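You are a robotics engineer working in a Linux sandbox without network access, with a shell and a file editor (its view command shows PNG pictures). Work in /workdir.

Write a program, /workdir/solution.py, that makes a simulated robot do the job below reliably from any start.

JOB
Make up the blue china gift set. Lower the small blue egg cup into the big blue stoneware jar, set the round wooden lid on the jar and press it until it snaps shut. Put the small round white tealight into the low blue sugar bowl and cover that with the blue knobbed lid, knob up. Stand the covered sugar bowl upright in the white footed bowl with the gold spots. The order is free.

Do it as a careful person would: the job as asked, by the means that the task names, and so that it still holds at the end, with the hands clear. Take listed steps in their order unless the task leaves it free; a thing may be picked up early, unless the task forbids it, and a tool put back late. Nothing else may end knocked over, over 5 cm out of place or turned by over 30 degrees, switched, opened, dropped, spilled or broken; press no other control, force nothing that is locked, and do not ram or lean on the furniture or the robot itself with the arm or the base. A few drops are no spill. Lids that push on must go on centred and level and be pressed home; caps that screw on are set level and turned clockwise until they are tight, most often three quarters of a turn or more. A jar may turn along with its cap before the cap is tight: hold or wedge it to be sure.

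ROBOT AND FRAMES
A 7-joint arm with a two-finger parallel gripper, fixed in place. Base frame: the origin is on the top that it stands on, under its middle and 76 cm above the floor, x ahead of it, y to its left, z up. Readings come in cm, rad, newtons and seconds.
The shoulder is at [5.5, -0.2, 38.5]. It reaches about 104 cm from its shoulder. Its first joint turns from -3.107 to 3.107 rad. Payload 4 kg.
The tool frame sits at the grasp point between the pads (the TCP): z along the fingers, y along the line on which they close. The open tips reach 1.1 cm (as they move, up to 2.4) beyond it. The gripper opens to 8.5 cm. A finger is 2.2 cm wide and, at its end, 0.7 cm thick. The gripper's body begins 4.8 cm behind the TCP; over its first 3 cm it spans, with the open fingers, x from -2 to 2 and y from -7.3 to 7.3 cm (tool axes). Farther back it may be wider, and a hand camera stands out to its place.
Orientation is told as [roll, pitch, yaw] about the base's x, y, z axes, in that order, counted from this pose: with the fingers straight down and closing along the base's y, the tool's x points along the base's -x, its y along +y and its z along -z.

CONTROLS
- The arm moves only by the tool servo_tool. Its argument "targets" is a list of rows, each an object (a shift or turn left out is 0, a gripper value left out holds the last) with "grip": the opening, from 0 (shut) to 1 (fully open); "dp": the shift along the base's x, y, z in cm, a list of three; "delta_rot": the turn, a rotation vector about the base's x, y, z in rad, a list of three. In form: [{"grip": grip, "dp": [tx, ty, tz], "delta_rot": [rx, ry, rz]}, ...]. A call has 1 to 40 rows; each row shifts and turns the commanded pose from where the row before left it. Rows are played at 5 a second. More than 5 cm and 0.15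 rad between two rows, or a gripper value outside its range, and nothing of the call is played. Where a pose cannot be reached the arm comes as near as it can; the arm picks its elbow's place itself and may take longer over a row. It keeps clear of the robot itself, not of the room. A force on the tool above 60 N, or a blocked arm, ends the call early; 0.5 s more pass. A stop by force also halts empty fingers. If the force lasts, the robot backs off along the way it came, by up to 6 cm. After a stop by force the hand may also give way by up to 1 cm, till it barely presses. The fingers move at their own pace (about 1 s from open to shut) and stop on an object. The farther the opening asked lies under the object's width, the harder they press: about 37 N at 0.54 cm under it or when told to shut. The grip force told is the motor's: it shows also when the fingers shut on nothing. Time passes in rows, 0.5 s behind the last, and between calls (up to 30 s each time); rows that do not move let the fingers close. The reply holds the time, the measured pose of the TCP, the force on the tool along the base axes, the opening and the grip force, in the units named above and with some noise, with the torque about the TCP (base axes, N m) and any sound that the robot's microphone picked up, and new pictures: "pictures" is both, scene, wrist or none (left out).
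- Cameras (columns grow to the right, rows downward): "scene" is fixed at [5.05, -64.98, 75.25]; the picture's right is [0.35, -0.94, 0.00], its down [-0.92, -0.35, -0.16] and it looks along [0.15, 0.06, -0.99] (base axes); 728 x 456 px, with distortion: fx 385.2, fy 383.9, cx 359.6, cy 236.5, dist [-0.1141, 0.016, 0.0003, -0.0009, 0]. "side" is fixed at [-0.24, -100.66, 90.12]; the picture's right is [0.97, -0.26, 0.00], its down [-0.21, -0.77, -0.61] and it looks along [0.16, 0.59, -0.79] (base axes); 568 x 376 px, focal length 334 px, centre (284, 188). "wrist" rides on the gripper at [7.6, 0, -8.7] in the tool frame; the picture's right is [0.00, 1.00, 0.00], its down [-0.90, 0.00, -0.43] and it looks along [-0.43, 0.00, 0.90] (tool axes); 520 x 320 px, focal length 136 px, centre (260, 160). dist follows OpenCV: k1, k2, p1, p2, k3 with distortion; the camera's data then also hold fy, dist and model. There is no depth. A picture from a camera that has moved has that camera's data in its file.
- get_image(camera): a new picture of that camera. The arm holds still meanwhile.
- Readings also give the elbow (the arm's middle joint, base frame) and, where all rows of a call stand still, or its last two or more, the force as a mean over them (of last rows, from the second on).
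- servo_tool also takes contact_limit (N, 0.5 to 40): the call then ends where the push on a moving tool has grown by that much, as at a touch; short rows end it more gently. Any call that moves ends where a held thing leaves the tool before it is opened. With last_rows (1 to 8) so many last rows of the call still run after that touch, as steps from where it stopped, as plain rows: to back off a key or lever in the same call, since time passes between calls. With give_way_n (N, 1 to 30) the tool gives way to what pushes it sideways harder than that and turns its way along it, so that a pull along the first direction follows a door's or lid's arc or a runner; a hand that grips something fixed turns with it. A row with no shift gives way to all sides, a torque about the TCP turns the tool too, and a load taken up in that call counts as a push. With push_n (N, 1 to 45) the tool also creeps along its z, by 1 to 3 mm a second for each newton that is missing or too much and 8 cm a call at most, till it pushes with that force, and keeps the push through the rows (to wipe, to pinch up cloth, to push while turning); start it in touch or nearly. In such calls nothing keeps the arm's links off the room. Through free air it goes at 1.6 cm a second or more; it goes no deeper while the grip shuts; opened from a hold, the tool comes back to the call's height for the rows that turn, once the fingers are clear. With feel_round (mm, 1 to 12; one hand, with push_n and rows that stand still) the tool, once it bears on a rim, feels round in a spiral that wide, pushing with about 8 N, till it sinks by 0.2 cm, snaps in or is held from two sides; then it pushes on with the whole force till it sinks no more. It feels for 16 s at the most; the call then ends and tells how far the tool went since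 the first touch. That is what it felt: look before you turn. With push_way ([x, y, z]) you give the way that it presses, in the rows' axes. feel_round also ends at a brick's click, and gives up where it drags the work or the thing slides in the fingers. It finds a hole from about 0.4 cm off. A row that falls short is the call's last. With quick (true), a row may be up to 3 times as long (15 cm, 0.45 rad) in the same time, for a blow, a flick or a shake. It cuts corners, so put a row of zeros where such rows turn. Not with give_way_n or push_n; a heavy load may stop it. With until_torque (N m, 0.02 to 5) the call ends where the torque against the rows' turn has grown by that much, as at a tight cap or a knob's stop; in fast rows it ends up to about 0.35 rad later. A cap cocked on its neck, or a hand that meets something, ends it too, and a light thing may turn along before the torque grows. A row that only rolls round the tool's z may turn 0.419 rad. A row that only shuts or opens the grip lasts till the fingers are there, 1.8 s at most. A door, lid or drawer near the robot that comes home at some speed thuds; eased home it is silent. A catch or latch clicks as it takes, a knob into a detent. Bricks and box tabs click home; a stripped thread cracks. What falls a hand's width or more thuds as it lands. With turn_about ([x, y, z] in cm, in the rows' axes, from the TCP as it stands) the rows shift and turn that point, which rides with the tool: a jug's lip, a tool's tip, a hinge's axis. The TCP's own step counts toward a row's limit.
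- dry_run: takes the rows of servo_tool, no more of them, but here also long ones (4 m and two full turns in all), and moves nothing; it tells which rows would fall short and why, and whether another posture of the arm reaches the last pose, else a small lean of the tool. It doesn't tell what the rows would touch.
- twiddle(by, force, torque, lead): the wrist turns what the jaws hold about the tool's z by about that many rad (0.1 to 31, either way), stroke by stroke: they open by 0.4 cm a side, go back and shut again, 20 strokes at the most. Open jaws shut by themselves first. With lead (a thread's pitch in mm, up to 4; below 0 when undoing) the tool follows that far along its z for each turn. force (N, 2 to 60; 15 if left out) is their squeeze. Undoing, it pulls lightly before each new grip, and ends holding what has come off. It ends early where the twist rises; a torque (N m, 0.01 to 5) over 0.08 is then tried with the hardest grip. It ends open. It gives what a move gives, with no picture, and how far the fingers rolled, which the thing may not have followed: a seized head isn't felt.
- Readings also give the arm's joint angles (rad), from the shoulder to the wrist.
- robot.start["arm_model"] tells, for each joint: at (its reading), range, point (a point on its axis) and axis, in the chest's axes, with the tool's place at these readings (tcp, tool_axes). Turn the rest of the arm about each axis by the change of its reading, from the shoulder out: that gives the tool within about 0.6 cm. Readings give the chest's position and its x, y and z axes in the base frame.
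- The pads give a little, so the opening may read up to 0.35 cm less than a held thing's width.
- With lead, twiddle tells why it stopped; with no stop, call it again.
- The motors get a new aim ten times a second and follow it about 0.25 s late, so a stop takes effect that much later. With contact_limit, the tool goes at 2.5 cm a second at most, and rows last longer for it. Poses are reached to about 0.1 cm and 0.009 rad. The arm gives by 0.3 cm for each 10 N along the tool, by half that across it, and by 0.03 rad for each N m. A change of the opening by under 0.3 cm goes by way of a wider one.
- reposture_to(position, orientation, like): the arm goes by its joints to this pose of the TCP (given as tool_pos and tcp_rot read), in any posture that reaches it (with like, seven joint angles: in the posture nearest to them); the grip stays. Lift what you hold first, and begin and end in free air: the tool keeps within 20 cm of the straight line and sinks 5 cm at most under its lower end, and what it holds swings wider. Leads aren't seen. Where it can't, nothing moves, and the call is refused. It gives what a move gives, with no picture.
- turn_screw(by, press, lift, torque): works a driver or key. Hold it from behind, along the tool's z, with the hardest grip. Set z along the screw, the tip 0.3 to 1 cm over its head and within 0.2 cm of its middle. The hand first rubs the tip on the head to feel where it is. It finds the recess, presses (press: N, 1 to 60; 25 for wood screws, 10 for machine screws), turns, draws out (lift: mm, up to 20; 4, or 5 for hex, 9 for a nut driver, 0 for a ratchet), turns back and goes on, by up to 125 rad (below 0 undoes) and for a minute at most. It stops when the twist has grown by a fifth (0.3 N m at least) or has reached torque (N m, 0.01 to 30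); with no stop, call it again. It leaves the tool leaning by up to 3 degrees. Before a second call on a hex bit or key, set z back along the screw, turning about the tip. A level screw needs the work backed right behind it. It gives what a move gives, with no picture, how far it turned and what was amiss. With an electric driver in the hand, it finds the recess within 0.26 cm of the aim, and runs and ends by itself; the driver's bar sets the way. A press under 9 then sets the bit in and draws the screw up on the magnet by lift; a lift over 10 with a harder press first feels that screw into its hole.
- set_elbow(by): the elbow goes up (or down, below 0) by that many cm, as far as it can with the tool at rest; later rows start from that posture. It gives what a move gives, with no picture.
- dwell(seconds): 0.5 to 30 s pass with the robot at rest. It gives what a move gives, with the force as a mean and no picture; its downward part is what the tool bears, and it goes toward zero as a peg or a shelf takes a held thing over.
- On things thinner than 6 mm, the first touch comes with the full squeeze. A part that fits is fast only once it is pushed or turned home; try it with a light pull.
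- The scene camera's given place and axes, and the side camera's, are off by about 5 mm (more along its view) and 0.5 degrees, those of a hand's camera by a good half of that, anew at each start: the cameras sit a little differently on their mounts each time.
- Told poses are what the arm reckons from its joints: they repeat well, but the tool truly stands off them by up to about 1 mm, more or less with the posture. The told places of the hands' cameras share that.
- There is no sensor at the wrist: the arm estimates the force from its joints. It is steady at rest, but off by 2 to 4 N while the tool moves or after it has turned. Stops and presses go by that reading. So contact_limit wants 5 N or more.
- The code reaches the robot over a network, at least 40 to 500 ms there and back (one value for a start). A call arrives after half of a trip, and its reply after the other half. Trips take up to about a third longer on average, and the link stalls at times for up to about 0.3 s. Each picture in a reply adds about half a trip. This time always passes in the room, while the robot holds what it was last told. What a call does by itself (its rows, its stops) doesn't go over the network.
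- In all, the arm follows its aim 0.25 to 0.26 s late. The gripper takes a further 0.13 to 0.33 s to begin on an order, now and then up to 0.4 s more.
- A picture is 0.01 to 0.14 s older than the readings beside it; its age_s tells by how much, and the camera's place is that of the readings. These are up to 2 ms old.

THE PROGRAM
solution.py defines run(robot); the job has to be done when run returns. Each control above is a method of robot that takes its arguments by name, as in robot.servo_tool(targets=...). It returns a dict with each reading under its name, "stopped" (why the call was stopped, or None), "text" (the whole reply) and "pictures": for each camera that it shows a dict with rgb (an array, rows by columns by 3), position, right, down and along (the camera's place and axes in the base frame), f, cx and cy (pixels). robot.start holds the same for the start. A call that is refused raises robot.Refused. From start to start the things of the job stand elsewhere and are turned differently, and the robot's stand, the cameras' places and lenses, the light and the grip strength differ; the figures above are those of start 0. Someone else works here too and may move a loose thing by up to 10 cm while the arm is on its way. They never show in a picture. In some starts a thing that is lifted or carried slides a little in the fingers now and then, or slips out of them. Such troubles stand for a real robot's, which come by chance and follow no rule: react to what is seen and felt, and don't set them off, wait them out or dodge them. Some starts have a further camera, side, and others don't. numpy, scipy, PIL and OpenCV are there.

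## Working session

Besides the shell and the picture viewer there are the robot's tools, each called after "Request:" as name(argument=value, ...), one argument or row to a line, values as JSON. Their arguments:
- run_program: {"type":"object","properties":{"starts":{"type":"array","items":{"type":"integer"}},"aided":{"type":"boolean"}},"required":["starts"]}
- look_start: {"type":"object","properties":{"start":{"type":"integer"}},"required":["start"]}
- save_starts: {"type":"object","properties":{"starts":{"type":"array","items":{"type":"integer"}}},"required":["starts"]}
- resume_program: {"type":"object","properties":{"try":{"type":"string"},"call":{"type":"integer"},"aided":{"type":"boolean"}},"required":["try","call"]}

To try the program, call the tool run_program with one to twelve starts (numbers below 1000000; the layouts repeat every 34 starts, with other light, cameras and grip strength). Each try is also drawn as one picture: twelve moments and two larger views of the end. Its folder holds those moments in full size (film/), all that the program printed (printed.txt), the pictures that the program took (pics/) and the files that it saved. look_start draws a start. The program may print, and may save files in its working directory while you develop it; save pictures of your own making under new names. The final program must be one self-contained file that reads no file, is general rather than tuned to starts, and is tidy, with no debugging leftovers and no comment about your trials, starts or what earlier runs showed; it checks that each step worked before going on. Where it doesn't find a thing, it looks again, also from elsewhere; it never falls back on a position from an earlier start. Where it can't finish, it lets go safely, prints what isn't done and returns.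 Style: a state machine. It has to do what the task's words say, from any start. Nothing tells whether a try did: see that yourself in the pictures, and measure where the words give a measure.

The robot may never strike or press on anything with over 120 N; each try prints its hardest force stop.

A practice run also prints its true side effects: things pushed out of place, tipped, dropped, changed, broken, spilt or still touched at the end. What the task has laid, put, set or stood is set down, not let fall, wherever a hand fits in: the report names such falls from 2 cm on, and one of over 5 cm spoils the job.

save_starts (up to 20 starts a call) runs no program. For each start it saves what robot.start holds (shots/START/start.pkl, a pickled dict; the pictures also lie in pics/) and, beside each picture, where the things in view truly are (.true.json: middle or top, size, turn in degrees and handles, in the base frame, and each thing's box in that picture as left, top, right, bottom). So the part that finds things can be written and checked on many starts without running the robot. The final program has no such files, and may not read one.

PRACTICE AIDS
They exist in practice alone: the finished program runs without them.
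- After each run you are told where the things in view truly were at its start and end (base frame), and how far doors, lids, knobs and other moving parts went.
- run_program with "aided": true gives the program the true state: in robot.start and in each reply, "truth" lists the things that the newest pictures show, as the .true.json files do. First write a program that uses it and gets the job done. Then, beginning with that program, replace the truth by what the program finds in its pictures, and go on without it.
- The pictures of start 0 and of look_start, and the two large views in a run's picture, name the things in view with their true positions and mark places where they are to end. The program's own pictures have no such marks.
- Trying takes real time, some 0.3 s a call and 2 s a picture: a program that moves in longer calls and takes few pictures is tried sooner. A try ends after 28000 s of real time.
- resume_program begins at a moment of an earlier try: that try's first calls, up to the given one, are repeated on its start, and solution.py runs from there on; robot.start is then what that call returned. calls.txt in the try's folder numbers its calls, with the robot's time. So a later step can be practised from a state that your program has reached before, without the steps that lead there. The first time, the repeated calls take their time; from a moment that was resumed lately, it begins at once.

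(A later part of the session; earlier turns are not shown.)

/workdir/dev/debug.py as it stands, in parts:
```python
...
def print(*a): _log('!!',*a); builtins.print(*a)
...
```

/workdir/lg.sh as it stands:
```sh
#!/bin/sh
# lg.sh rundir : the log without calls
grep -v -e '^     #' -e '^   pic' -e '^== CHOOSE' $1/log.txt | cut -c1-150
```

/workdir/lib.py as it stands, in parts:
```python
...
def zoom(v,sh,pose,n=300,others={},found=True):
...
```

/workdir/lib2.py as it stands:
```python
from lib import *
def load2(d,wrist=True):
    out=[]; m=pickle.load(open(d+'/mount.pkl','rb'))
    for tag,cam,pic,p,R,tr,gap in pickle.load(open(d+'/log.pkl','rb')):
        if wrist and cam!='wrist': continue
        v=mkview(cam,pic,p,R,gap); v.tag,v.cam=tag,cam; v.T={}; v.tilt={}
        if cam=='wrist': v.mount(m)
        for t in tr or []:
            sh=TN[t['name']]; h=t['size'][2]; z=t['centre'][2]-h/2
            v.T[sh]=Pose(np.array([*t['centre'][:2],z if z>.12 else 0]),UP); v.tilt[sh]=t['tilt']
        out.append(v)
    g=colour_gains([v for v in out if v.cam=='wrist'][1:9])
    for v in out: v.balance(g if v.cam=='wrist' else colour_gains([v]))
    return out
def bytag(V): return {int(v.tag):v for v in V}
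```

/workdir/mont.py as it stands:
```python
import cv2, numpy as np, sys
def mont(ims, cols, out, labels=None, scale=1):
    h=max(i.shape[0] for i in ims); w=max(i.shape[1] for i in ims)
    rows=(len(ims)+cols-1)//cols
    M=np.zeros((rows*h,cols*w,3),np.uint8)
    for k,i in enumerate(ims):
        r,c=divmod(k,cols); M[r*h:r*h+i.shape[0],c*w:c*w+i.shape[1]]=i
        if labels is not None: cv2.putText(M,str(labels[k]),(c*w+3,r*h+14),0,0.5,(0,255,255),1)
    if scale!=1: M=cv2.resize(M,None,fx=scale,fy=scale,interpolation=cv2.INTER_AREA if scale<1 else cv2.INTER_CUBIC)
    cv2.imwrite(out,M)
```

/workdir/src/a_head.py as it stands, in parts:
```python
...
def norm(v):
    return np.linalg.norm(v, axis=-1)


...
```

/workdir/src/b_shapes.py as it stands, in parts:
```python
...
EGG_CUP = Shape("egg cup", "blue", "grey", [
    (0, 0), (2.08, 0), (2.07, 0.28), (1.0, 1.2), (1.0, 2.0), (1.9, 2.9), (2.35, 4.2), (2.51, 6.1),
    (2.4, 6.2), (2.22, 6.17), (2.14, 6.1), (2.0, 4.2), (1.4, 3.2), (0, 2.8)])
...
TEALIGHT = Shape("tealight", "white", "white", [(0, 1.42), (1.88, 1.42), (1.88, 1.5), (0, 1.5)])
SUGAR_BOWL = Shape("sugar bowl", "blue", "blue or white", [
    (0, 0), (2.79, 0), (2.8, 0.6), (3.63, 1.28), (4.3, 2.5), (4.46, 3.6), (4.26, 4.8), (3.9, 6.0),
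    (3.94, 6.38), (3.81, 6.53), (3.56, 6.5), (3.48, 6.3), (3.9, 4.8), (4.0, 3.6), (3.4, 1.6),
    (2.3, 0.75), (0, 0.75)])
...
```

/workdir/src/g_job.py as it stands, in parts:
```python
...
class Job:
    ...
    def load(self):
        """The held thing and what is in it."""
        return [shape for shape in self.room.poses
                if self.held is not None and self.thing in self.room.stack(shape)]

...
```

Request:
run_program(
  starts=[0,1,3,7,10,14],
  aided=true,
)

```text
start 0: the program ran to its end; ended at 894 s after 313 calls; force stops 0; side effects: none; picture: runs/021_start0/film.png
truly, at the start (base frame, cm): blue egg cup middle [25.5, -16.1, 3.1], turned -85.0 degrees; stoneware jar middle [4.2, -50.0, 6.1], turned -62.0 degrees; tealight middle [7.7, -61.5, 0.9], turned -102.0 degrees; sugar bowl middle [23.6, -68.4, 3.3], turned -66.0 degrees; sugar bowl lid middle [21.6, -50.6, 1.8], turned 166.0 degrees; footed bowl middle [2.3, -76.2, 3.4], turned 90.0 degrees; lid middle [20.0, -35.0, 1.4], turned 90.0 degrees; driftwood lamp middle [1.1, -30.6, 4.3], turned -2.0 degrees
truly, at the end (base frame, cm): blue egg cup middle [9.0, -42.3, 2.3], turned -4.0 degrees; stoneware jar middle [4.2, -50.0, 6.1], turned -62.0 degrees; sugar bowl middle [2.2, -76.3, 6.3], turned -97.0 degrees; sugar bowl lid middle [2.4, -76.0, 10.7], turned 156.0 degrees; footed bowl middle [2.2, -76.3, 3.4], turned 93.0 degrees; woven basket middle [-16.9, -42.8, 8.7], turned 90.0 degrees; plastic wrap middle [-16.2, -57.9, 3.8]; espresso cup middle [-15.1, -58.0, 3.7], turned 90.0 degrees; square saucer middle [-16.3, -57.9, 0.7], turned 92.0 degrees; fringed towel middle [-16.1, -42.5, 2.0], its own corners [[-22.0, -48.6, 2.3], [-22.2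, -36.4, 1.6], [-22.9, -36.4, 3.7], [-22.5, -48.6, 3.3]], 26% lying open; round wooden tray middle [-16.6, -42.1, 1.1], turned 90.0 degrees; towel tassel middle [-19.7, -33.7, 2.1]; towel tassel middle [-21.5, -34.1, 1.8]; purse flap middle [-24.0, -73.1, 1.0], turned to 165.0 degrees (shut 0.0, open 165.0); beaded purse middle [-15.5, -73.9, 0.7], turned 87.0 degrees; driftwood lamp middle [1.1, -30.6, 4.3], turned -2.0 degrees
truly, parts that move: lamp switch slides from 0 (shut) to 7 (open) mm: 0 at the start, 0 to 0 on the way, 0 at the end; purse flap turns from 0 (shut) to 165 (open) degrees: 165 at the start, 165 to 165 on the way, 165 at the end; right long flap turns from 0 (shut) to 150 (open) degrees: 104 at the start, 104 to 104 on the way, 104 at the end; parcel scale tare button slides from 0 (shut) to 2 (open) mm: -0 at the start, -0 to -0 on the way, -0 at the end; far short flap turns from 0 (shut) to 150 (open) degrees: 104 at the start, 104 to 104 on the way, 104 at the end
carry: the tealight is not in the fingers
carry: the sugar bowl is not in the fingers
carry: the knobbed lid is not in the fingers
carry: the egg cup is not in the fingers
recover: the egg cup is not to be seen
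find: the egg cup is not to be seen
Not done: the egg cup is not in the jar; the wooden lid is not pressed shut on the jar.

start 1: the program ran to its end; ended at 1502 s after 455 calls; force stops 0; side effects: stoneware jar was pushed out of place; sugar bowl was dropped, not set down; blue egg cup was dropped, not set down; picture: runs/021_start1/film.png
truly, at the start (base frame, cm): blue egg cup middle [-0.4, 24.5, 3.1], turned -57.0 degrees; stoneware jar middle [47.5, 6.2, 6.1], turned -5.0 degrees; tealight middle [57.0, 4.9, 0.9], turned 79.0 degrees; sugar bowl middle [71.5, 25.7, 3.3], turned 62.0 degrees; sugar bowl lid middle [57.2, 24.2, 1.8], turned -97.0 degrees; footed bowl middle [76.3, 2.2, 3.4], turned 180.0 degrees; woven basket middle [42.8, -16.9, 8.7], turned -180.0 degrees; plastic wrap middle [57.9, -16.3, 3.8]; fringed towel middle [42.5, -16.2, 2.0], its own corners [[48.6, -22.1, 2.3], [36.3, -22.2, 1.6], [36.4, -22.9, 3.7], [48.6, -22.5, 3.3]], 26% lying open; espresso cup middle [57.9, -15.2, 3.7], turned 180.0 degrees; towel tassel middle [34.1, -21.6, 1.8]; round wooden tray middle [42.0, -16.7, 1.1], turned 180.0 degrees; towel tassel middle [33.7, -19.7, 2.1]; towel tassel middle [33.6, -18.2, 2.2]; towel tassel middle [33.6, -16.5, 2.2]; square saucer middle [57.8, -16.3, 0.7], turned -178.0 degrees
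truly, at the end (base frame, cm): blue egg cup middle [46.9, 13.4, 2.3], turned 43.0 degrees; stoneware jar middle [46.3, 1.1, 6.1], turned -36.0 degrees; tealight middle [57.6, -11.5, 2.8], turned 156.0 degrees; sugar bowl middle [55.9, 11.7, 3.3], turned -123.0 degrees; sugar bowl lid middle [57.2, 24.2, 1.8], turned -97.0 degrees; footed bowl middle [77.0, 0.9, 3.4], turned -165.0 degrees; plastic wrap middle [58.4, -17.2, 5.2]; espresso cup middle [57.9, -15.3, 3.7], turned -179.0 degrees; square saucer middle [57.8, -16.3, 0.7], turned -178.0 degrees; beaded purse middle [73.9, -15.5, 0.7], turned 177.0 degrees; woven basket middle [42.0, -16.8, 8.6], turned 176.0 degrees; purse flap middle [73.1, -24.1, 1.0], turned to 165.0 degrees (shut 0.0, open 165.0); fringed towel middle [42.4, -16.2, 1.9], its own corners [[48.4, -21.9, 2.0], [36.2, -22.2, 1.7], [36.2, -22.8, 3.9], [47.1, -22.5, 3.0]], 26% lying open; coffee mug middle [84.6, 13.0, 5.9], turned 180.0 degrees; smoked glass leaf dish middle [87.8, -2.4, 1.2], turned 180.0 degrees; round wooden tray middle [42.0, -16.7, 1.1], turned 180.0 degrees
truly, parts that move: parcel scale tare button slides from 0 (shut) to 2 (open) mm: -0 at the start, -0 to -0 on the way, -0 at the end; purse flap turns from 0 (shut) to 165 (open) degrees: 165 at the start, 165 to 165 on the way, 165 at the end; lamp switch slides from 0 (shut) to 7 (open) mm: 0 at the start, 0 to 0 on the way, 0 at the end; right long flap turns from 0 (shut) to 150 (open) degrees: 104 at the start, 104 to 104 on the way, 104 at the end; spray cleaner trigger turns from 0 (shut) to 20 (open) degrees: -0 at the start, -0 to -0 on the way, -0 at the end; far short flap turns from 0 (shut) to 150 (open) degrees: 104 at the start, 104 to 104 on the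 way, 104 at the end
carry: the tealight is not in the fingers
carry: the sugar bowl is not in the fingers
grasp: the sugar bowl is not in the fingers
recover: the sugar bowl is not to be seen
find: the sugar bowl is not to be seen
recover: the tealight is not to be seen
find: the sugar bowl is not to be seen
carry: the egg cup is not in the fingers
recover: the egg cup is not to be seen
find: the egg cup is not to be seen
Not done: the tealight is not in the sugar bowl; the sugar bowl does not stand upright in the footed bowl; the knobbed lid does not sit on the sugar bowl; the egg cup is not in the jar; the wooden lid is not pressed shut on the jar.

start 3: the program ran to its end; ended at 731 s after 335 calls; force stops 0; side effects: none; picture: runs/021_start3/film.png
truly, at the start (base frame, cm): blue egg cup middle [11.9, 24.7, 3.1], turned -135.0 degrees; stoneware jar middle [57.3, 7.6, 6.1], turned 178.0 degrees; tealight middle [61.6, -2.0, 0.9], turned -176.0 degrees; sugar bowl middle [67.4, 22.4, 3.3], turned -144.0 degrees; sugar bowl lid middle [53.2, 23.4, 1.8], turned -130.0 degrees; footed bowl middle [76.3, 2.3, 3.4], turned -180.0 degrees; lid middle [35.0, 20.0, 1.4], turned 180.0 degrees
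truly, at the end (base frame, cm): blue egg cup middle [58.3, 5.9, 3.5], turned 135.0 degrees; stoneware jar middle [57.3, 7.6, 6.1], turned 178.0 degrees; tealight middle [77.1, 1.9, 4.7], turned 119.0 degrees; sugar bowl middle [76.2, 2.3, 6.3], turned -156.0 degrees; sugar bowl lid middle [53.2, 23.4, 1.8], turned -130.0 degrees; footed bowl middle [76.2, 2.3, 3.4], turned 180.0 degrees; lid middle [57.3, 7.6, 12.6], turned 179.0 degrees; driftwood lamp middle [30.6, 1.1, 4.3], turned 88.0 degrees; woven basket middle [42.8, -16.9, 8.7], turned -180.0 degrees; plastic wrap middle [57.9, -16.3, 3.8]; towel tassel middle [34.7, -10.1, 2.2]; espresso cup middle [57.9, -15.1, 3.7], turned -180.0 degrees; coffee mug middle [84.6, 13.1, 5.9], turned 180.0 degrees; towel tassel middle [34.2, -11.3, 1.8]; fringed towel middle [42.5, -16.1, 2.0], its own corners [[48.6, -22.0, 2.3], [36.3, -22.2, 1.6], [36.4, -22.9, 3.7], [48.6, -22.5, 3.3]], 26% lying open; square saucer middle [57.8, -16.3, 0.7], turned -178.0 degrees
truly, parts that move: lamp switch slides from 0 (shut) to 7 (open) mm: 0 at the start, 0 to 0 on the way, 0 at the end; purse flap turns from 0 (shut) to 165 (open) degrees: 165 at the start, 165 to 165 on the way, 165 at the end; right long flap turns from 0 (shut) to 150 (open) degrees: 104 at the start, 104 to 104 on the way, 104 at the end; parcel scale tare button slides from 0 (shut) to 2 (open) mm: -0 at the start, -0 to -0 on the way, -0 at the end
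carry: the tealight is not in the fingers
recover: the tealight is not to be seen
find: the tealight is not to be seen
carry: the sugar bowl is not in the fingers
carry: the egg cup is not in the fingers
Not done: the tealight is not in the sugar bowl; the knobbed lid does not sit on the sugar bowl.

start 7: the program ran to its end; ended at 455 s after 213 calls; force stops 0; side effects: blue egg cup was dropped, not set down; picture: runs/021_start7/film.png
truly, at the start (base frame, cm): blue egg cup middle [16.4, 20.5, 3.1], turned -14.0 degrees; stoneware jar middle [49.8, 1.8, 6.1], turned 83.0 degrees; tealight middle [65.7, 1.7, 0.9], turned -73.0 degrees; sugar bowl middle [80.9, 26.4, 3.3], turned -174.0 degrees; sugar bowl lid middle [47.6, 24.1, 1.8], turned 52.0 degrees; footed bowl middle [76.3, 2.2, 3.4], turned 180.0 degrees; woven basket middle [42.8, -16.9, 8.7], turned -180.0 degrees; plastic wrap middle [57.9, -16.3, 3.8]; espresso cup middle [57.9, -15.2, 3.7], turned 180.0 degrees; square saucer middle [57.8, -16.3, 0.7], turned -178.0 degrees; fringed towel middle [42.5, -16.2, 2.0], its own corners [[48.6, -22.1, 2.3], [36.3, -22.2, 1.6], [36.4, -22.9, 3.7], [48.6, -22.5, 3.3]], 26% lying open; round wooden tray middle [42.0, -16.7, 1.1], turned 180.0 degrees; towel tassel middle [34.7, -10.2, 2.2]; towel tassel middle [34.2, -11.4, 1.8]; towel tassel middle [33.7, -13.1, 2.0]; towel tassel middle [33.6, -14.6, 2.2]
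truly, at the end (base frame, cm): blue egg cup middle [50.5, 1.1, 2.7], turned -155.0 degrees; stoneware jar middle [49.8, 1.8, 6.1], turned 83.0 degrees; sugar bowl middle [76.3, 2.2, 6.3], turned -176.0 degrees; sugar bowl lid middle [76.2, 2.2, 10.7], turned 11.0 degrees; footed bowl middle [76.3, 2.2, 3.4], turned -180.0 degrees; lid middle [49.8, 1.8, 12.6], turned -178.0 degrees; driftwood lamp middle [30.7, 1.1, 4.3], turned 88.0 degrees; woven basket middle [42.8, -16.9, 8.7], turned -180.0 degrees; towel tassel middle [34.7, -10.2, 2.2]; towel tassel middle [34.2, -11.4, 1.8]; towel tassel middle [33.7, -13.1, 2.0]; fringed towel middle [42.5, -16.2, 2.0], its own corners [[48.6, -22.1, 2.3], [36.3, -22.2, 1.6], [36.4, -22.9, 3.7], [48.6, -22.5, 3.3]], 26% lying open; towel tassel middle [33.6, -14.6, 2.2]; plastic wrap middle [57.9, -16.3, 3.8]; round wooden tray middle [42.0, -16.7, 1.1], turned 180.0 degrees; towel tassel middle [33.6, -16.5, 2.2]
truly, parts that move: lamp switch slides from 0 (shut) to 7 (open) mm: 0 at the start, 0 to 0 on the way, 0 at the end; right long flap turns from 0 (shut) to 150 (open) degrees: 104 at the start, 104 to 104 on the way, 104 at the end; near short flap turns from 0 (shut) to 150 (open) degrees: 104 at the start, 104 to 104 on the way, 104 at the end; purse flap turns from 0 (shut) to 165 (open) degrees: 165 at the start, 165 to 165 on the way, 165 at the end; far short flap turns from 0 (shut) to 150 (open) degrees: 104 at the start, 104 to 104 on the way, 104 at the end
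carry: the sugar bowl is not in the fingers
carry: the tealight is not in the fingers
carry: the knobbed lid is not in the fingers
carry: the egg cup is not in the fingers
Not done: the egg cup fell into its place and could not be set down anew.

start 10: the program ran to its end; ended at 439 s after 239 calls; force stops 0; side effects: none; picture: runs/021_start10/film.png
truly, at the start (base frame, cm): blue egg cup middle [23.5, 21.0, 3.1], turned 84.0 degrees; stoneware jar middle [51.4, 8.2, 6.1], turned 6.0 degrees; tealight middle [63.2, 5.2, 0.9], turned 83.0 degrees; sugar bowl middle [72.4, 25.5, 3.3], turned -66.0 degrees; sugar bowl lid middle [56.9, 26.3, 1.8], turned 74.0 degrees; footed bowl middle [76.3, 2.2, 3.4], turned 180.0 degrees; woven basket middle [42.8, -16.9, 8.7], turned -180.0 degrees; plastic wrap middle [57.9, -16.3, 3.8]; espresso cup middle [57.9, -15.2, 3.7], turned 180.0 degrees; fringed towel middle [42.5, -16.2, 2.0], its own corners [[48.6, -22.1, 2.3], [36.3, -22.2, 1.6], [36.4, -22.9, 3.7], [48.6, -22.5, 3.3]], 26% lying open; square saucer middle [57.8, -16.3, 0.7], turned -178.0 degrees; round wooden tray middle [42.0, -16.7, 1.1], turned 180.0 degrees; towel tassel middle [34.7, -10.2, 2.2]; towel tassel middle [33.6, -14.6, 2.2]; towel tassel middle [34.2, -11.4, 1.8]; towel tassel middle [33.7, -13.1, 2.0]
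truly, at the end (base frame, cm): blue egg cup middle [51.8, 6.3, 3.5], turned 55.0 degrees; stoneware jar middle [51.4, 8.2, 6.1], turned 7.0 degrees; sugar bowl middle [76.3, 2.2, 6.3], turned -90.0 degrees; sugar bowl lid middle [76.0, 2.4, 10.7], turned 40.0 degrees; footed bowl middle [76.3, 2.2, 3.4], turned 180.0 degrees; lid middle [51.4, 8.2, 12.7], turned -179.0 degrees; driftwood lamp middle [30.7, 1.1, 4.3], turned 88.0 degrees; woven basket middle [42.8, -16.9, 8.7], turned -180.0 degrees; towel tassel middle [34.7, -10.2, 2.2]; towel tassel middle [34.2, -11.4, 1.8]; towel tassel middle [33.7, -13.1, 2.0]; fringed towel middle [42.5, -16.2, 2.0], its own corners [[48.6, -22.1, 2.3], [36.3, -22.2, 1.6], [36.4, -22.9, 3.7], [48.6, -22.5, 3.3]], 26% lying open; towel tassel middle [33.6, -14.6, 2.2]; plastic wrap middle [57.9, -16.3, 3.8]; round wooden tray middle [42.0, -16.7, 1.1], turned 180.0 degrees; espresso cup middle [57.9, -15.2, 3.7], turned 180.0 degrees
truly, parts that move: lamp switch slides from 0 (shut) to 7 (open) mm: 0 at the start, 0 to 0 on the way, 0 at the end; purse flap turns from 0 (shut) to 165 (open) degrees: 165 at the start, 165 to 165 on the way, 165 at the end; right long flap turns from 0 (shut) to 150 (open) degrees: 104 at the start, 104 to 104 on the way, 104 at the end; far short flap turns from 0 (shut) to 150 (open) degrees: 104 at the start, 104 to 104 on the way, 104 at the end; near short flap turns from 0 (shut) to 150 (open) degrees: 104 at the start, 104 to 104 on the way, 104 at the end
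carry: the tealight is not in the fingers
carry: the sugar bowl is not in the fingers
carry: the knobbed lid is not in the fingers
carry: the egg cup is not in the fingers
The gift set is made up.

start 14: the program ran to its end; ended at 396 s after 231 calls; force stops 0; side effects: none; picture: runs/021_start14/film.png
truly, at the start (base frame, cm): blue egg cup middle [28.6, 7.1, 3.1], turned 78.0 degrees; stoneware jar middle [35.1, -30.5, 6.1], turned 131.0 degrees; tealight middle [50.6, -36.2, 0.9], turned -29.0 degrees; sugar bowl middle [56.9, -28.9, 3.3], turned -151.0 degrees; sugar bowl lid middle [49.4, -19.1, 1.8], turned -71.0 degrees; footed bowl middle [55.5, -52.3, 3.4], turned 135.0 degrees; lid middle [38.9, -10.6, 1.4], turned 135.0 degrees
truly, at the end (base frame, cm): blue egg cup middle [33.5, -29.5, 3.5], turned -165.0 degrees; stoneware jar middle [35.1, -30.5, 6.1], turned 131.0 degrees; sugar bowl middle [55.6, -52.4, 6.4], turned 167.0 degrees; sugar bowl lid middle [55.6, -52.3, 10.7], turned -91.0 degrees; footed bowl middle [55.6, -52.4, 3.4], turned 135.0 degrees; lid middle [35.1, -30.5, 12.7], turned 135.0 degrees; driftwood lamp middle [22.4, -20.9, 4.3], turned 43.0 degrees; woven basket middle [18.3, -42.2, 8.7], turned 135.0 degrees; fringed towel middle [18.6, -41.5, 2.0], its own corners [[18.8, -50.0, 2.3], [10.0, -41.4, 1.6], [9.5, -42.0, 3.7], [18.4, -50.3, 3.3]], 26% lying open; towel tassel middle [12.1, -35.4, 2.2]; round wooden tray middle [18.0, -41.5, 1.1], turned 135.0 degrees; plastic wrap middle [29.4, -52.4, 3.8]; towel tassel middle [10.9, -36.6, 2.2]; espresso cup middle [30.3, -51.7, 3.7], turned 135.0 degrees; towel tassel middle [9.9, -37.8, 2.1]; square saucer middle [29.4, -52.4, 0.7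], turned 137.0 degrees
truly, parts that move: lamp switch slides from 0 (shut) to 7 (open) mm: 0 at the start, 0 to 0 on the way, 0 at the end; purse flap turns from 0 (shut) to 165 (open) degrees: 165 at the start, 165 to 165 on the way, 165 at the end; right long flap turns from 0 (shut) to 150 (open) degrees: 104 at the start, 104 to 104 on the way, 104 at the end; far short flap turns from 0 (shut) to 150 (open) degrees: 104 at the start, 104 to 104 on the way, 104 at the end; near short flap turns from 0 (shut) to 150 (open) degrees: 104 at the start, 104 to 104 on the way, 104 at the end
carry: the tealight is not in the fingers
carry: the sugar bowl is not in the fingers
carry: the knobbed lid is not in the fingers
carry: the egg cup is not in the fingers
Not done: the tealight fell into its place and could not be set down anew.
```

```bash
cd /workdir && grep -h DROP runs/021_*/log.txt | cut -c9-70 | paste - - ; for s in 0 3; do ./lg.sh runs/021_start$s | grep -E "search False" | head -3 | cut -c1-140; done; ./lg.sh runs/021_start1 | sed -n '/DROP sugar/,/!! recover/p' | grep -v follow| cut -c1-140; grep -A12 "!! carry: the egg" runs/021_start0/log.txt | grep pic | head -3;  grep -A12 "!! carry: the tea" runs/021_start3/log.txt | grep pic | head -3; grep -A12 -E "!! (carry|grasp): the sugar" runs/021_start1/log.txt | grep pic
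```

```text
tealight 15/17 [ 21.78 -68.09   8.2 ]	sugar bowl 17/23 [  8.07 -70.88   8.36]
knobbed lid 18/26 [  9.51 -68.04  10.56]	egg cup 35/40 [  7.42 -45.94  13.77]
tealight 16/24 [70.88 18.22  8.6 ]	sugar bowl 11/25 [72.97 15.98  6.29]
egg cup 44/48 [41.27  6.95 13.93]	tealight 8/21 [69.13 12.06  3.39]
sugar bowl 2/24 [72.14 23.69  1.62]	knobbed lid 22/25 [72.99  5.01 11.31]
egg cup 11/28 [34.03 11.01  4.17]	tealight 7/8 [ 56.25 -30.39   8.26]
sugar bowl 13/24 [ 55.12 -41.05   8.37]	knobbed lid 18/34 [ 54.05 -36.15   2.07]
egg cup 34/41 [ 37.12 -23.15  13.87]	tealight 25/27 [67.17 20.08  7.99]
sugar bowl 20/22 [74.28  4.18  8.28]	egg cup 37/47 [48.32  9.98 13.61]
sugar bowl 10/27 [73.38 18.95  1.57]	tealight 13/19 [68.3  13.04  7.77]
knobbed lid 20/31 [65.13 10.8   5.94]	egg cup 34/36 [49.48  6.08 14.27]
   search False merit 0.00 view 1.00 tealight [  2.42 -76.58   6.04] tilt 168.1 | err [ -2.48 -16.48   5.14] true tilt 180
   search False merit 0.00 view 1.00 tealight [  2.42 -76.58   6.04] tilt 168.1 | err [ -2.48 -16.48   5.14] true tilt 180
   search False merit 0.03 view 0.88 egg cup [  7.42 -45.93   3.1 ] tilt 0.0 | err [  0.62  -0.23 -12.2 ] true tilt 0
   search False merit 0.00 view 0.25 tealight [74.88  7.18  4.72] tilt 106.4 | err [  9.38 -14.52   1.92] true tilt 126
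   search False merit 0.00 view 0.00 tealight [74.88  7.18  4.72] tilt 106.4 | err [  9.38 -14.52   1.92] true tilt 126
   search False merit 0.00 view 0.06 tealight [74.88  7.18  4.72] tilt 106.4 | err [  9.38 -14.52   1.92] true tilt 126
!! DROP sugar bowl 11/25 [72.97 15.98  6.29]
!! carry: the sugar bowl is not in the fingers
== RECOVER sugar bowl cpu 23
 = locate sugar bowl
   search True merit 0.97 view 1.00 sugar bowl [68.26 12.12  4.01] tilt 60.3 | err [-0.04  0.02 -0.09] true tilt 60
   search True merit 0.85 view 1.00 sugar bowl [68.22 12.12  4.08] tilt 59.7 | err [-0.08  0.02 -0.02] true tilt 60
== GRASP sugar bowl cpu 51
   plan [65.6  10.09  6.28] att [ 0.27 -0.65 -2.47] fallen
   missing False merit 0.41 view 1.00 sugar bowl [68.22 12.12  4.08] tilt 59.7 | err [-0.08  0.02 -0.02] true tilt 60
!! grasp: the sugar bowl is not in the fingers
== RECOVER sugar bowl cpu 52
 = locate sugar bowl
   search False merit 0.00 view 1.00 sugar bowl [70.28 14.09  3.27] tilt 0.0 | err [ 4.48  4.69 -7.33] true tilt 22
   search False merit 0.02 view 0.50 sugar bowl [70.28 14.09  3.27] tilt 0.0 | err [-14.42   6.59 -14.23] true tilt 7
   search False merit 0.01 view 0.50 sugar bowl [70.28 14.09  3.27] tilt 0.0 | err [-14.12   4.59 -14.13] true tilt 7
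   search False merit 0.01 view 0.50 sugar bowl [70.28 14.09  3.27] tilt 0.0 | err [-14.42   5.29 -14.23] true tilt 7
!! recover: the sugar bowl is not to be seen
   pic 78 wrist
   pic 79 wrist
   pic 80 wrist
   pic 16 wrist
   pic 17 wrist
   pic 18 wrist
   pic 29 wrist
   pic 30 wrist
   pic 31 wrist
   pic 38 wrist
   pic 39 wrist
   pic 40 wrist
```

```bash
cd /workdir && cat > mshow.py <<'EOF'
import sys,pickle
from mont import *
ims=[];labs=[]
for a in sys.argv[1:]:
    d,i=a.split(':'); L=pickle.load(open('runs/'+d+'/log.pkl','rb'))
    for k in i.split(','): ims.append(cv2.resize(L[int(k)][2]['rgb'][:,:,::-1],(520,320))); labs.append(d[9:]+' '+k)
mont(ims,3,'v/a.png',labs)
EOF
python mshow.py 021_start0:78,79 021_start3:16 021_start1:29,35,38; grep -B5 -A3 '!! grasp: the sugar' runs/021_start1/log.txt | cut -c1-160;  ./lg.sh runs/021_start0 | sed -n '/DROP sugar/,/GRASP knob/p' | grep -v follow| cut -c1-140
```

```text
   follow_up unseen [] stale ['tealight']
     #87 servo 22 L t 212.3 [65.5, 9.97, 6.48] F [0.7, 0.3, 2.3] gap 8.48 in row 22: the force on the tool changed 
     #88 servo 1 L t 213.4 [65.45, 9.97, 6.37] F [-1.4, -1.5, 2.4] gap 8.48  
     #89 servo 1  t 215.4 [65.57, 9.91, 6.47] F [1.8, -1.3, 0.4] gap 7.79  
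     #90 servo 1  t 216.4 [65.47, 10.09, 6.35] F [-2.5, -0.8, 2.0] gap 3.09 in row 1: the held thing left the tool;  
!! grasp: the sugar bowl is not in the fingers
== RECOVER sugar bowl cpu 52
     #91 servo 12  t 219.8 [65.45, 10.08, 29.03] F [-0.1, 0.9, -2.1] gap 0.63  
     #92 repos 0  t 226.8 [63.21, 9.7, 30.03] F [-0.3, 2.2, -3.5] gap 0.63  
!! DROP sugar bowl 17/23 [  8.07 -70.88   8.36]
!! carry: the sugar bowl is not in the fingers
== RECOVER sugar bowl cpu 26
 = locate sugar bowl
   search True merit 0.89 view 0.81 sugar bowl [  3.67 -66.53   4.2 ] tilt 60.5 | err [-0.03  0.07  0.1 ] true tilt 59
   search True merit 0.93 view 0.88 sugar bowl [  3.62 -66.51   4.17] tilt 59.5 | err [-0.08  0.09  0.07] true tilt 59
== GRASP sugar bowl cpu 55
   plan [  2.86 -63.63   6.54] att [ 0.1  -0.14  0.25] fallen
   missing False merit 0.80 view 0.75 sugar bowl [  3.62 -66.51   4.17] tilt 59.5 | err [-0.08  0.09  0.07] true tilt 59
== STAND sugar bowl cpu 55
 = locate sugar bowl
   search True merit 0.88 view 1.00 sugar bowl [  8.04 -63.45   4.12] tilt 21.9 | err [-0.06  0.05  0.02] true tilt 22
== GRASP sugar bowl cpu 71
   plan [ 11.33 -61.33   7.99] att [-0.1   0.1   0.79] 
   missing False merit 0.63 view 0.88 sugar bowl [  8.04 -63.45   4.12] tilt 21.9 | err [-0.06  0.05  0.02] true tilt 22
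== CARRY sugar bowl cpu 71
   confirm True merit 0.63 view 0.56 sugar bowl [  2.11 -76.26  12.14] tilt 4.2 | err [-0.09  0.04  0.04] true tilt 4
   confirm True merit 0.67 view 0.44 footed bowl [  2.06 -76.22   3.4 ] tilt 0.0 | err [-0.14  0.08  0.  ] true tilt 0
== SET_DOWN sugar bowl cpu 72
== CHECK sugar bowl cpu 72
   confirm True merit 0.96 view 1.00 footed bowl [  2.05 -76.22   3.4 ] tilt 0.0 | err [-0.15  0.08  0.  ] true tilt 0
   confirm True merit 0.71 view 1.00 sugar bowl [  2.07 -76.22   6.39] tilt 3.2 | err [-0.13  0.08 -0.01] true tilt 1
   confirm False merit 0.00 view 1.00 tealight [  2.42 -76.58   6.04] tilt 168.1 | err [ -2.48 -16.48   5.14] true tilt 180
   search False merit 0.00 view 1.00 tealight [  2.42 -76.58   6.04] tilt 168.1 | err [ -2.48 -16.48   5.14] true tilt 180
 = locate tealight
   search False merit 0.00 view 1.00 tealight [  2.42 -76.58   6.04] tilt 168.1 | err [ -2.48 -16.48   5.14] true tilt 180
   search True merit 1.01 view 1.00 tealight [  4.85 -60.06   0.85] tilt 0.0 | err [-0.05  0.04 -0.05] true tilt 180
   misfit [0.18 0.08 3.23]
== GRASP tealight cpu 81
   plan [  4.99 -60.44   2.79] att [-0.09  0.23  0.37] 
   confirm True merit 0.83 view 1.00 tealight [  4.83 -59.96   0.85] tilt 0.0 | err [-0.07  0.14 -0.05] true tilt 180
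== CARRY tealight cpu 81
   confirm True merit 0.80 view 0.75 footed bowl [  2.11 -76.21   3.4 ] tilt 0.0 | err [-0.09  0.09  0.  ] true tilt 0
== SET_DOWN tealight cpu 82
== CHECK tealight cpu 82
   confirm True merit 0.70 view 1.00 sugar bowl [  2.12 -76.2    6.34] tilt 4.2 | err [-0.08  0.1   0.04] true tilt 2
   confirm True merit 0.94 view 1.00 tealight [  1.96 -77.12   4.86] tilt 3.9 | err [-0.14  0.08  0.06] true tilt 178
   misfit [0.78 0.14 3.95]
== GRASP knobbed lid cpu 83
```

View /workdir/v/a.png

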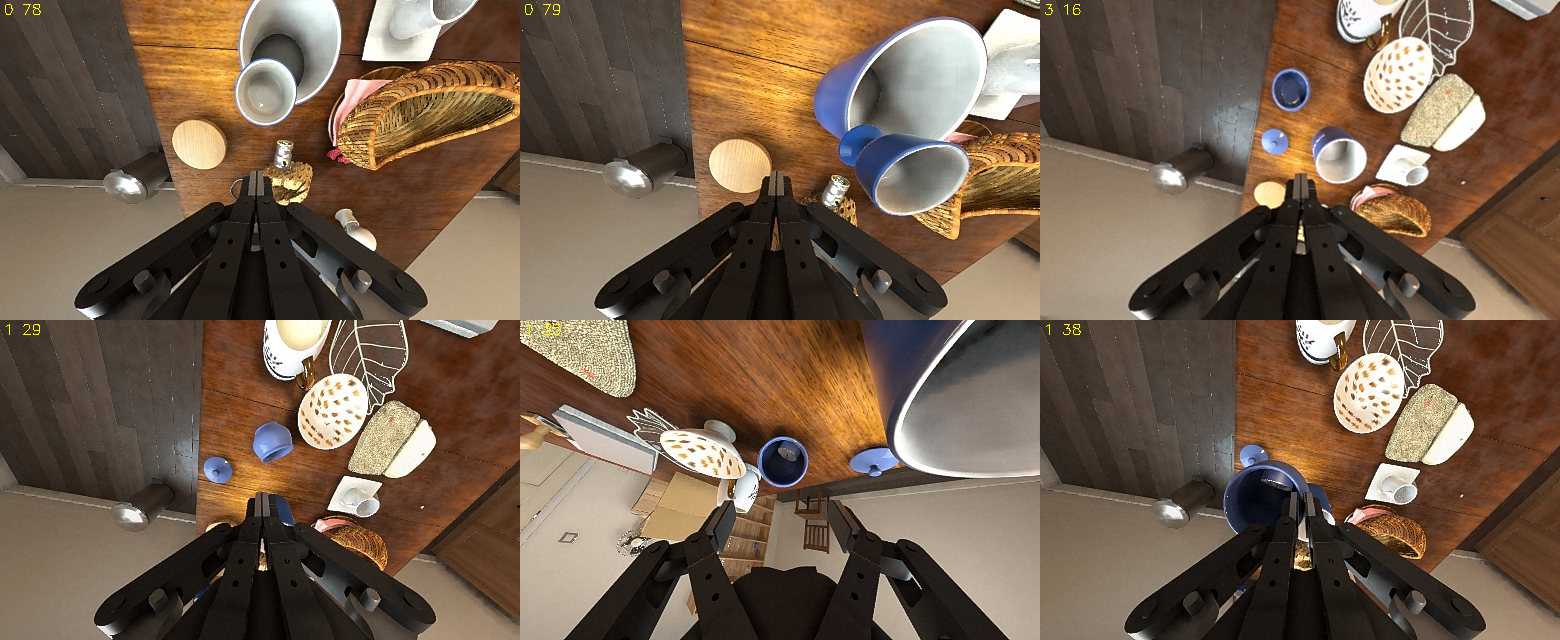

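```bash
cd /workdir && for s in 0 1; do ./lg.sh runs/021_start$s | sed -n '/DROP egg/,$p' | grep -E "search" | sed 's/.*view//' | cut -c1-110 | head -9; done; cat > t15.py <<'EOF'
from lib2 import *
ims=[];labs=[]
V=bytag(load2('runs/021_start3'))
for k in sorted(V):
    v=V[k]
    if k>15 and SUGAR_BOWL in v.T and TEALIGHT in v.T and norm((v.T[SUGAR_BOWL].at-v.eye)[:2])<9 and len(ims)<12: ims.append(zoom(v,SUGAR_BOWL,v.T[SUGAR_BOWL],250,found=False)); labs.append('%d t%s'%(k,v.tilt[TEALIGHT]))
mont(ims,6,'v/a.png',labs)
for s in (0,1):
    V=load2('runs/021_start%d'%s); last=None
    for v in V:
        if EGG_CUP in v.T:
            a=np.round(v.T[EGG_CUP].at)
            if last is None or norm(a-last)>1: print(s,v.tag,a,v.tilt[EGG_CUP],'of',V[-1].tag)
            last=a
EOF
python t15.py
```

```text
 0.88 egg cup [  7.42 -45.93   3.1 ] tilt 0.0 | err [  0.62  -0.23 -12.2 ] true tilt 0
 0.00 egg cup [  7.42 -45.93   3.1 ] tilt 0.0 | err [  0.62  -0.23 -12.2 ] true tilt 0
 0.63 egg cup [  7.42 -45.93   3.1 ] tilt 0.0 | err [-1.58 -3.63  0.8 ] true tilt 86
 0.00 egg cup [  7.42 -45.93   3.1 ] tilt 0.0 | err [-1.58 -3.63  0.8 ] true tilt 86
 0.00 egg cup [  7.42 -45.93   3.1 ] tilt 0.0 | err [-1.58 -3.63  0.8 ] true tilt 86
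 1.00 jar [  4.17 -50.02   6.12] tilt 0.0 | err [-0.03 -0.02  0.02] true tilt 0
   search False egg cup
   search False egg cup
   search False egg cup
 0.56 egg cup [55.17 11.84  3.46] tilt 132.2 | err [ 8.27 -1.56  1.16] true tilt 86
 1.00 egg cup [55.17 11.84  3.46] tilt 132.2 | err [ 8.27 -1.56  1.16] true tilt 86
 1.00 egg cup [55.17 11.84  3.46] tilt 132.2 | err [ 8.27 -1.56  1.16] true tilt 86
 1.00 egg cup [55.17 11.84  3.46] tilt 132.2 | err [ 8.27 -1.56  1.16] true tilt 86
 1.00 egg cup [55.17 11.84  3.46] tilt 132.2 | err [ 8.27 -1.56  1.16] true tilt 86
 0.00 egg cup [55.17 11.84  3.46] tilt 132.2 | err [ 8.27 -1.56  1.16] true tilt 86
 1.00 jar [46.2   1.18  6.12] tilt 0.0 | err [-0.1   0.08  0.02] true tilt 0
   search False egg cup
   search False egg cup
0 1 [ 26. -16.   0.] 0 of 137
0 78 [  7. -46.  12.] 0 of 137
0 92 [  9. -42.   0.] 86 of 137
1 1 [-0. 24.  0.] 0 of 220
1 156 [47. 13.  0.] 86 of 220
```

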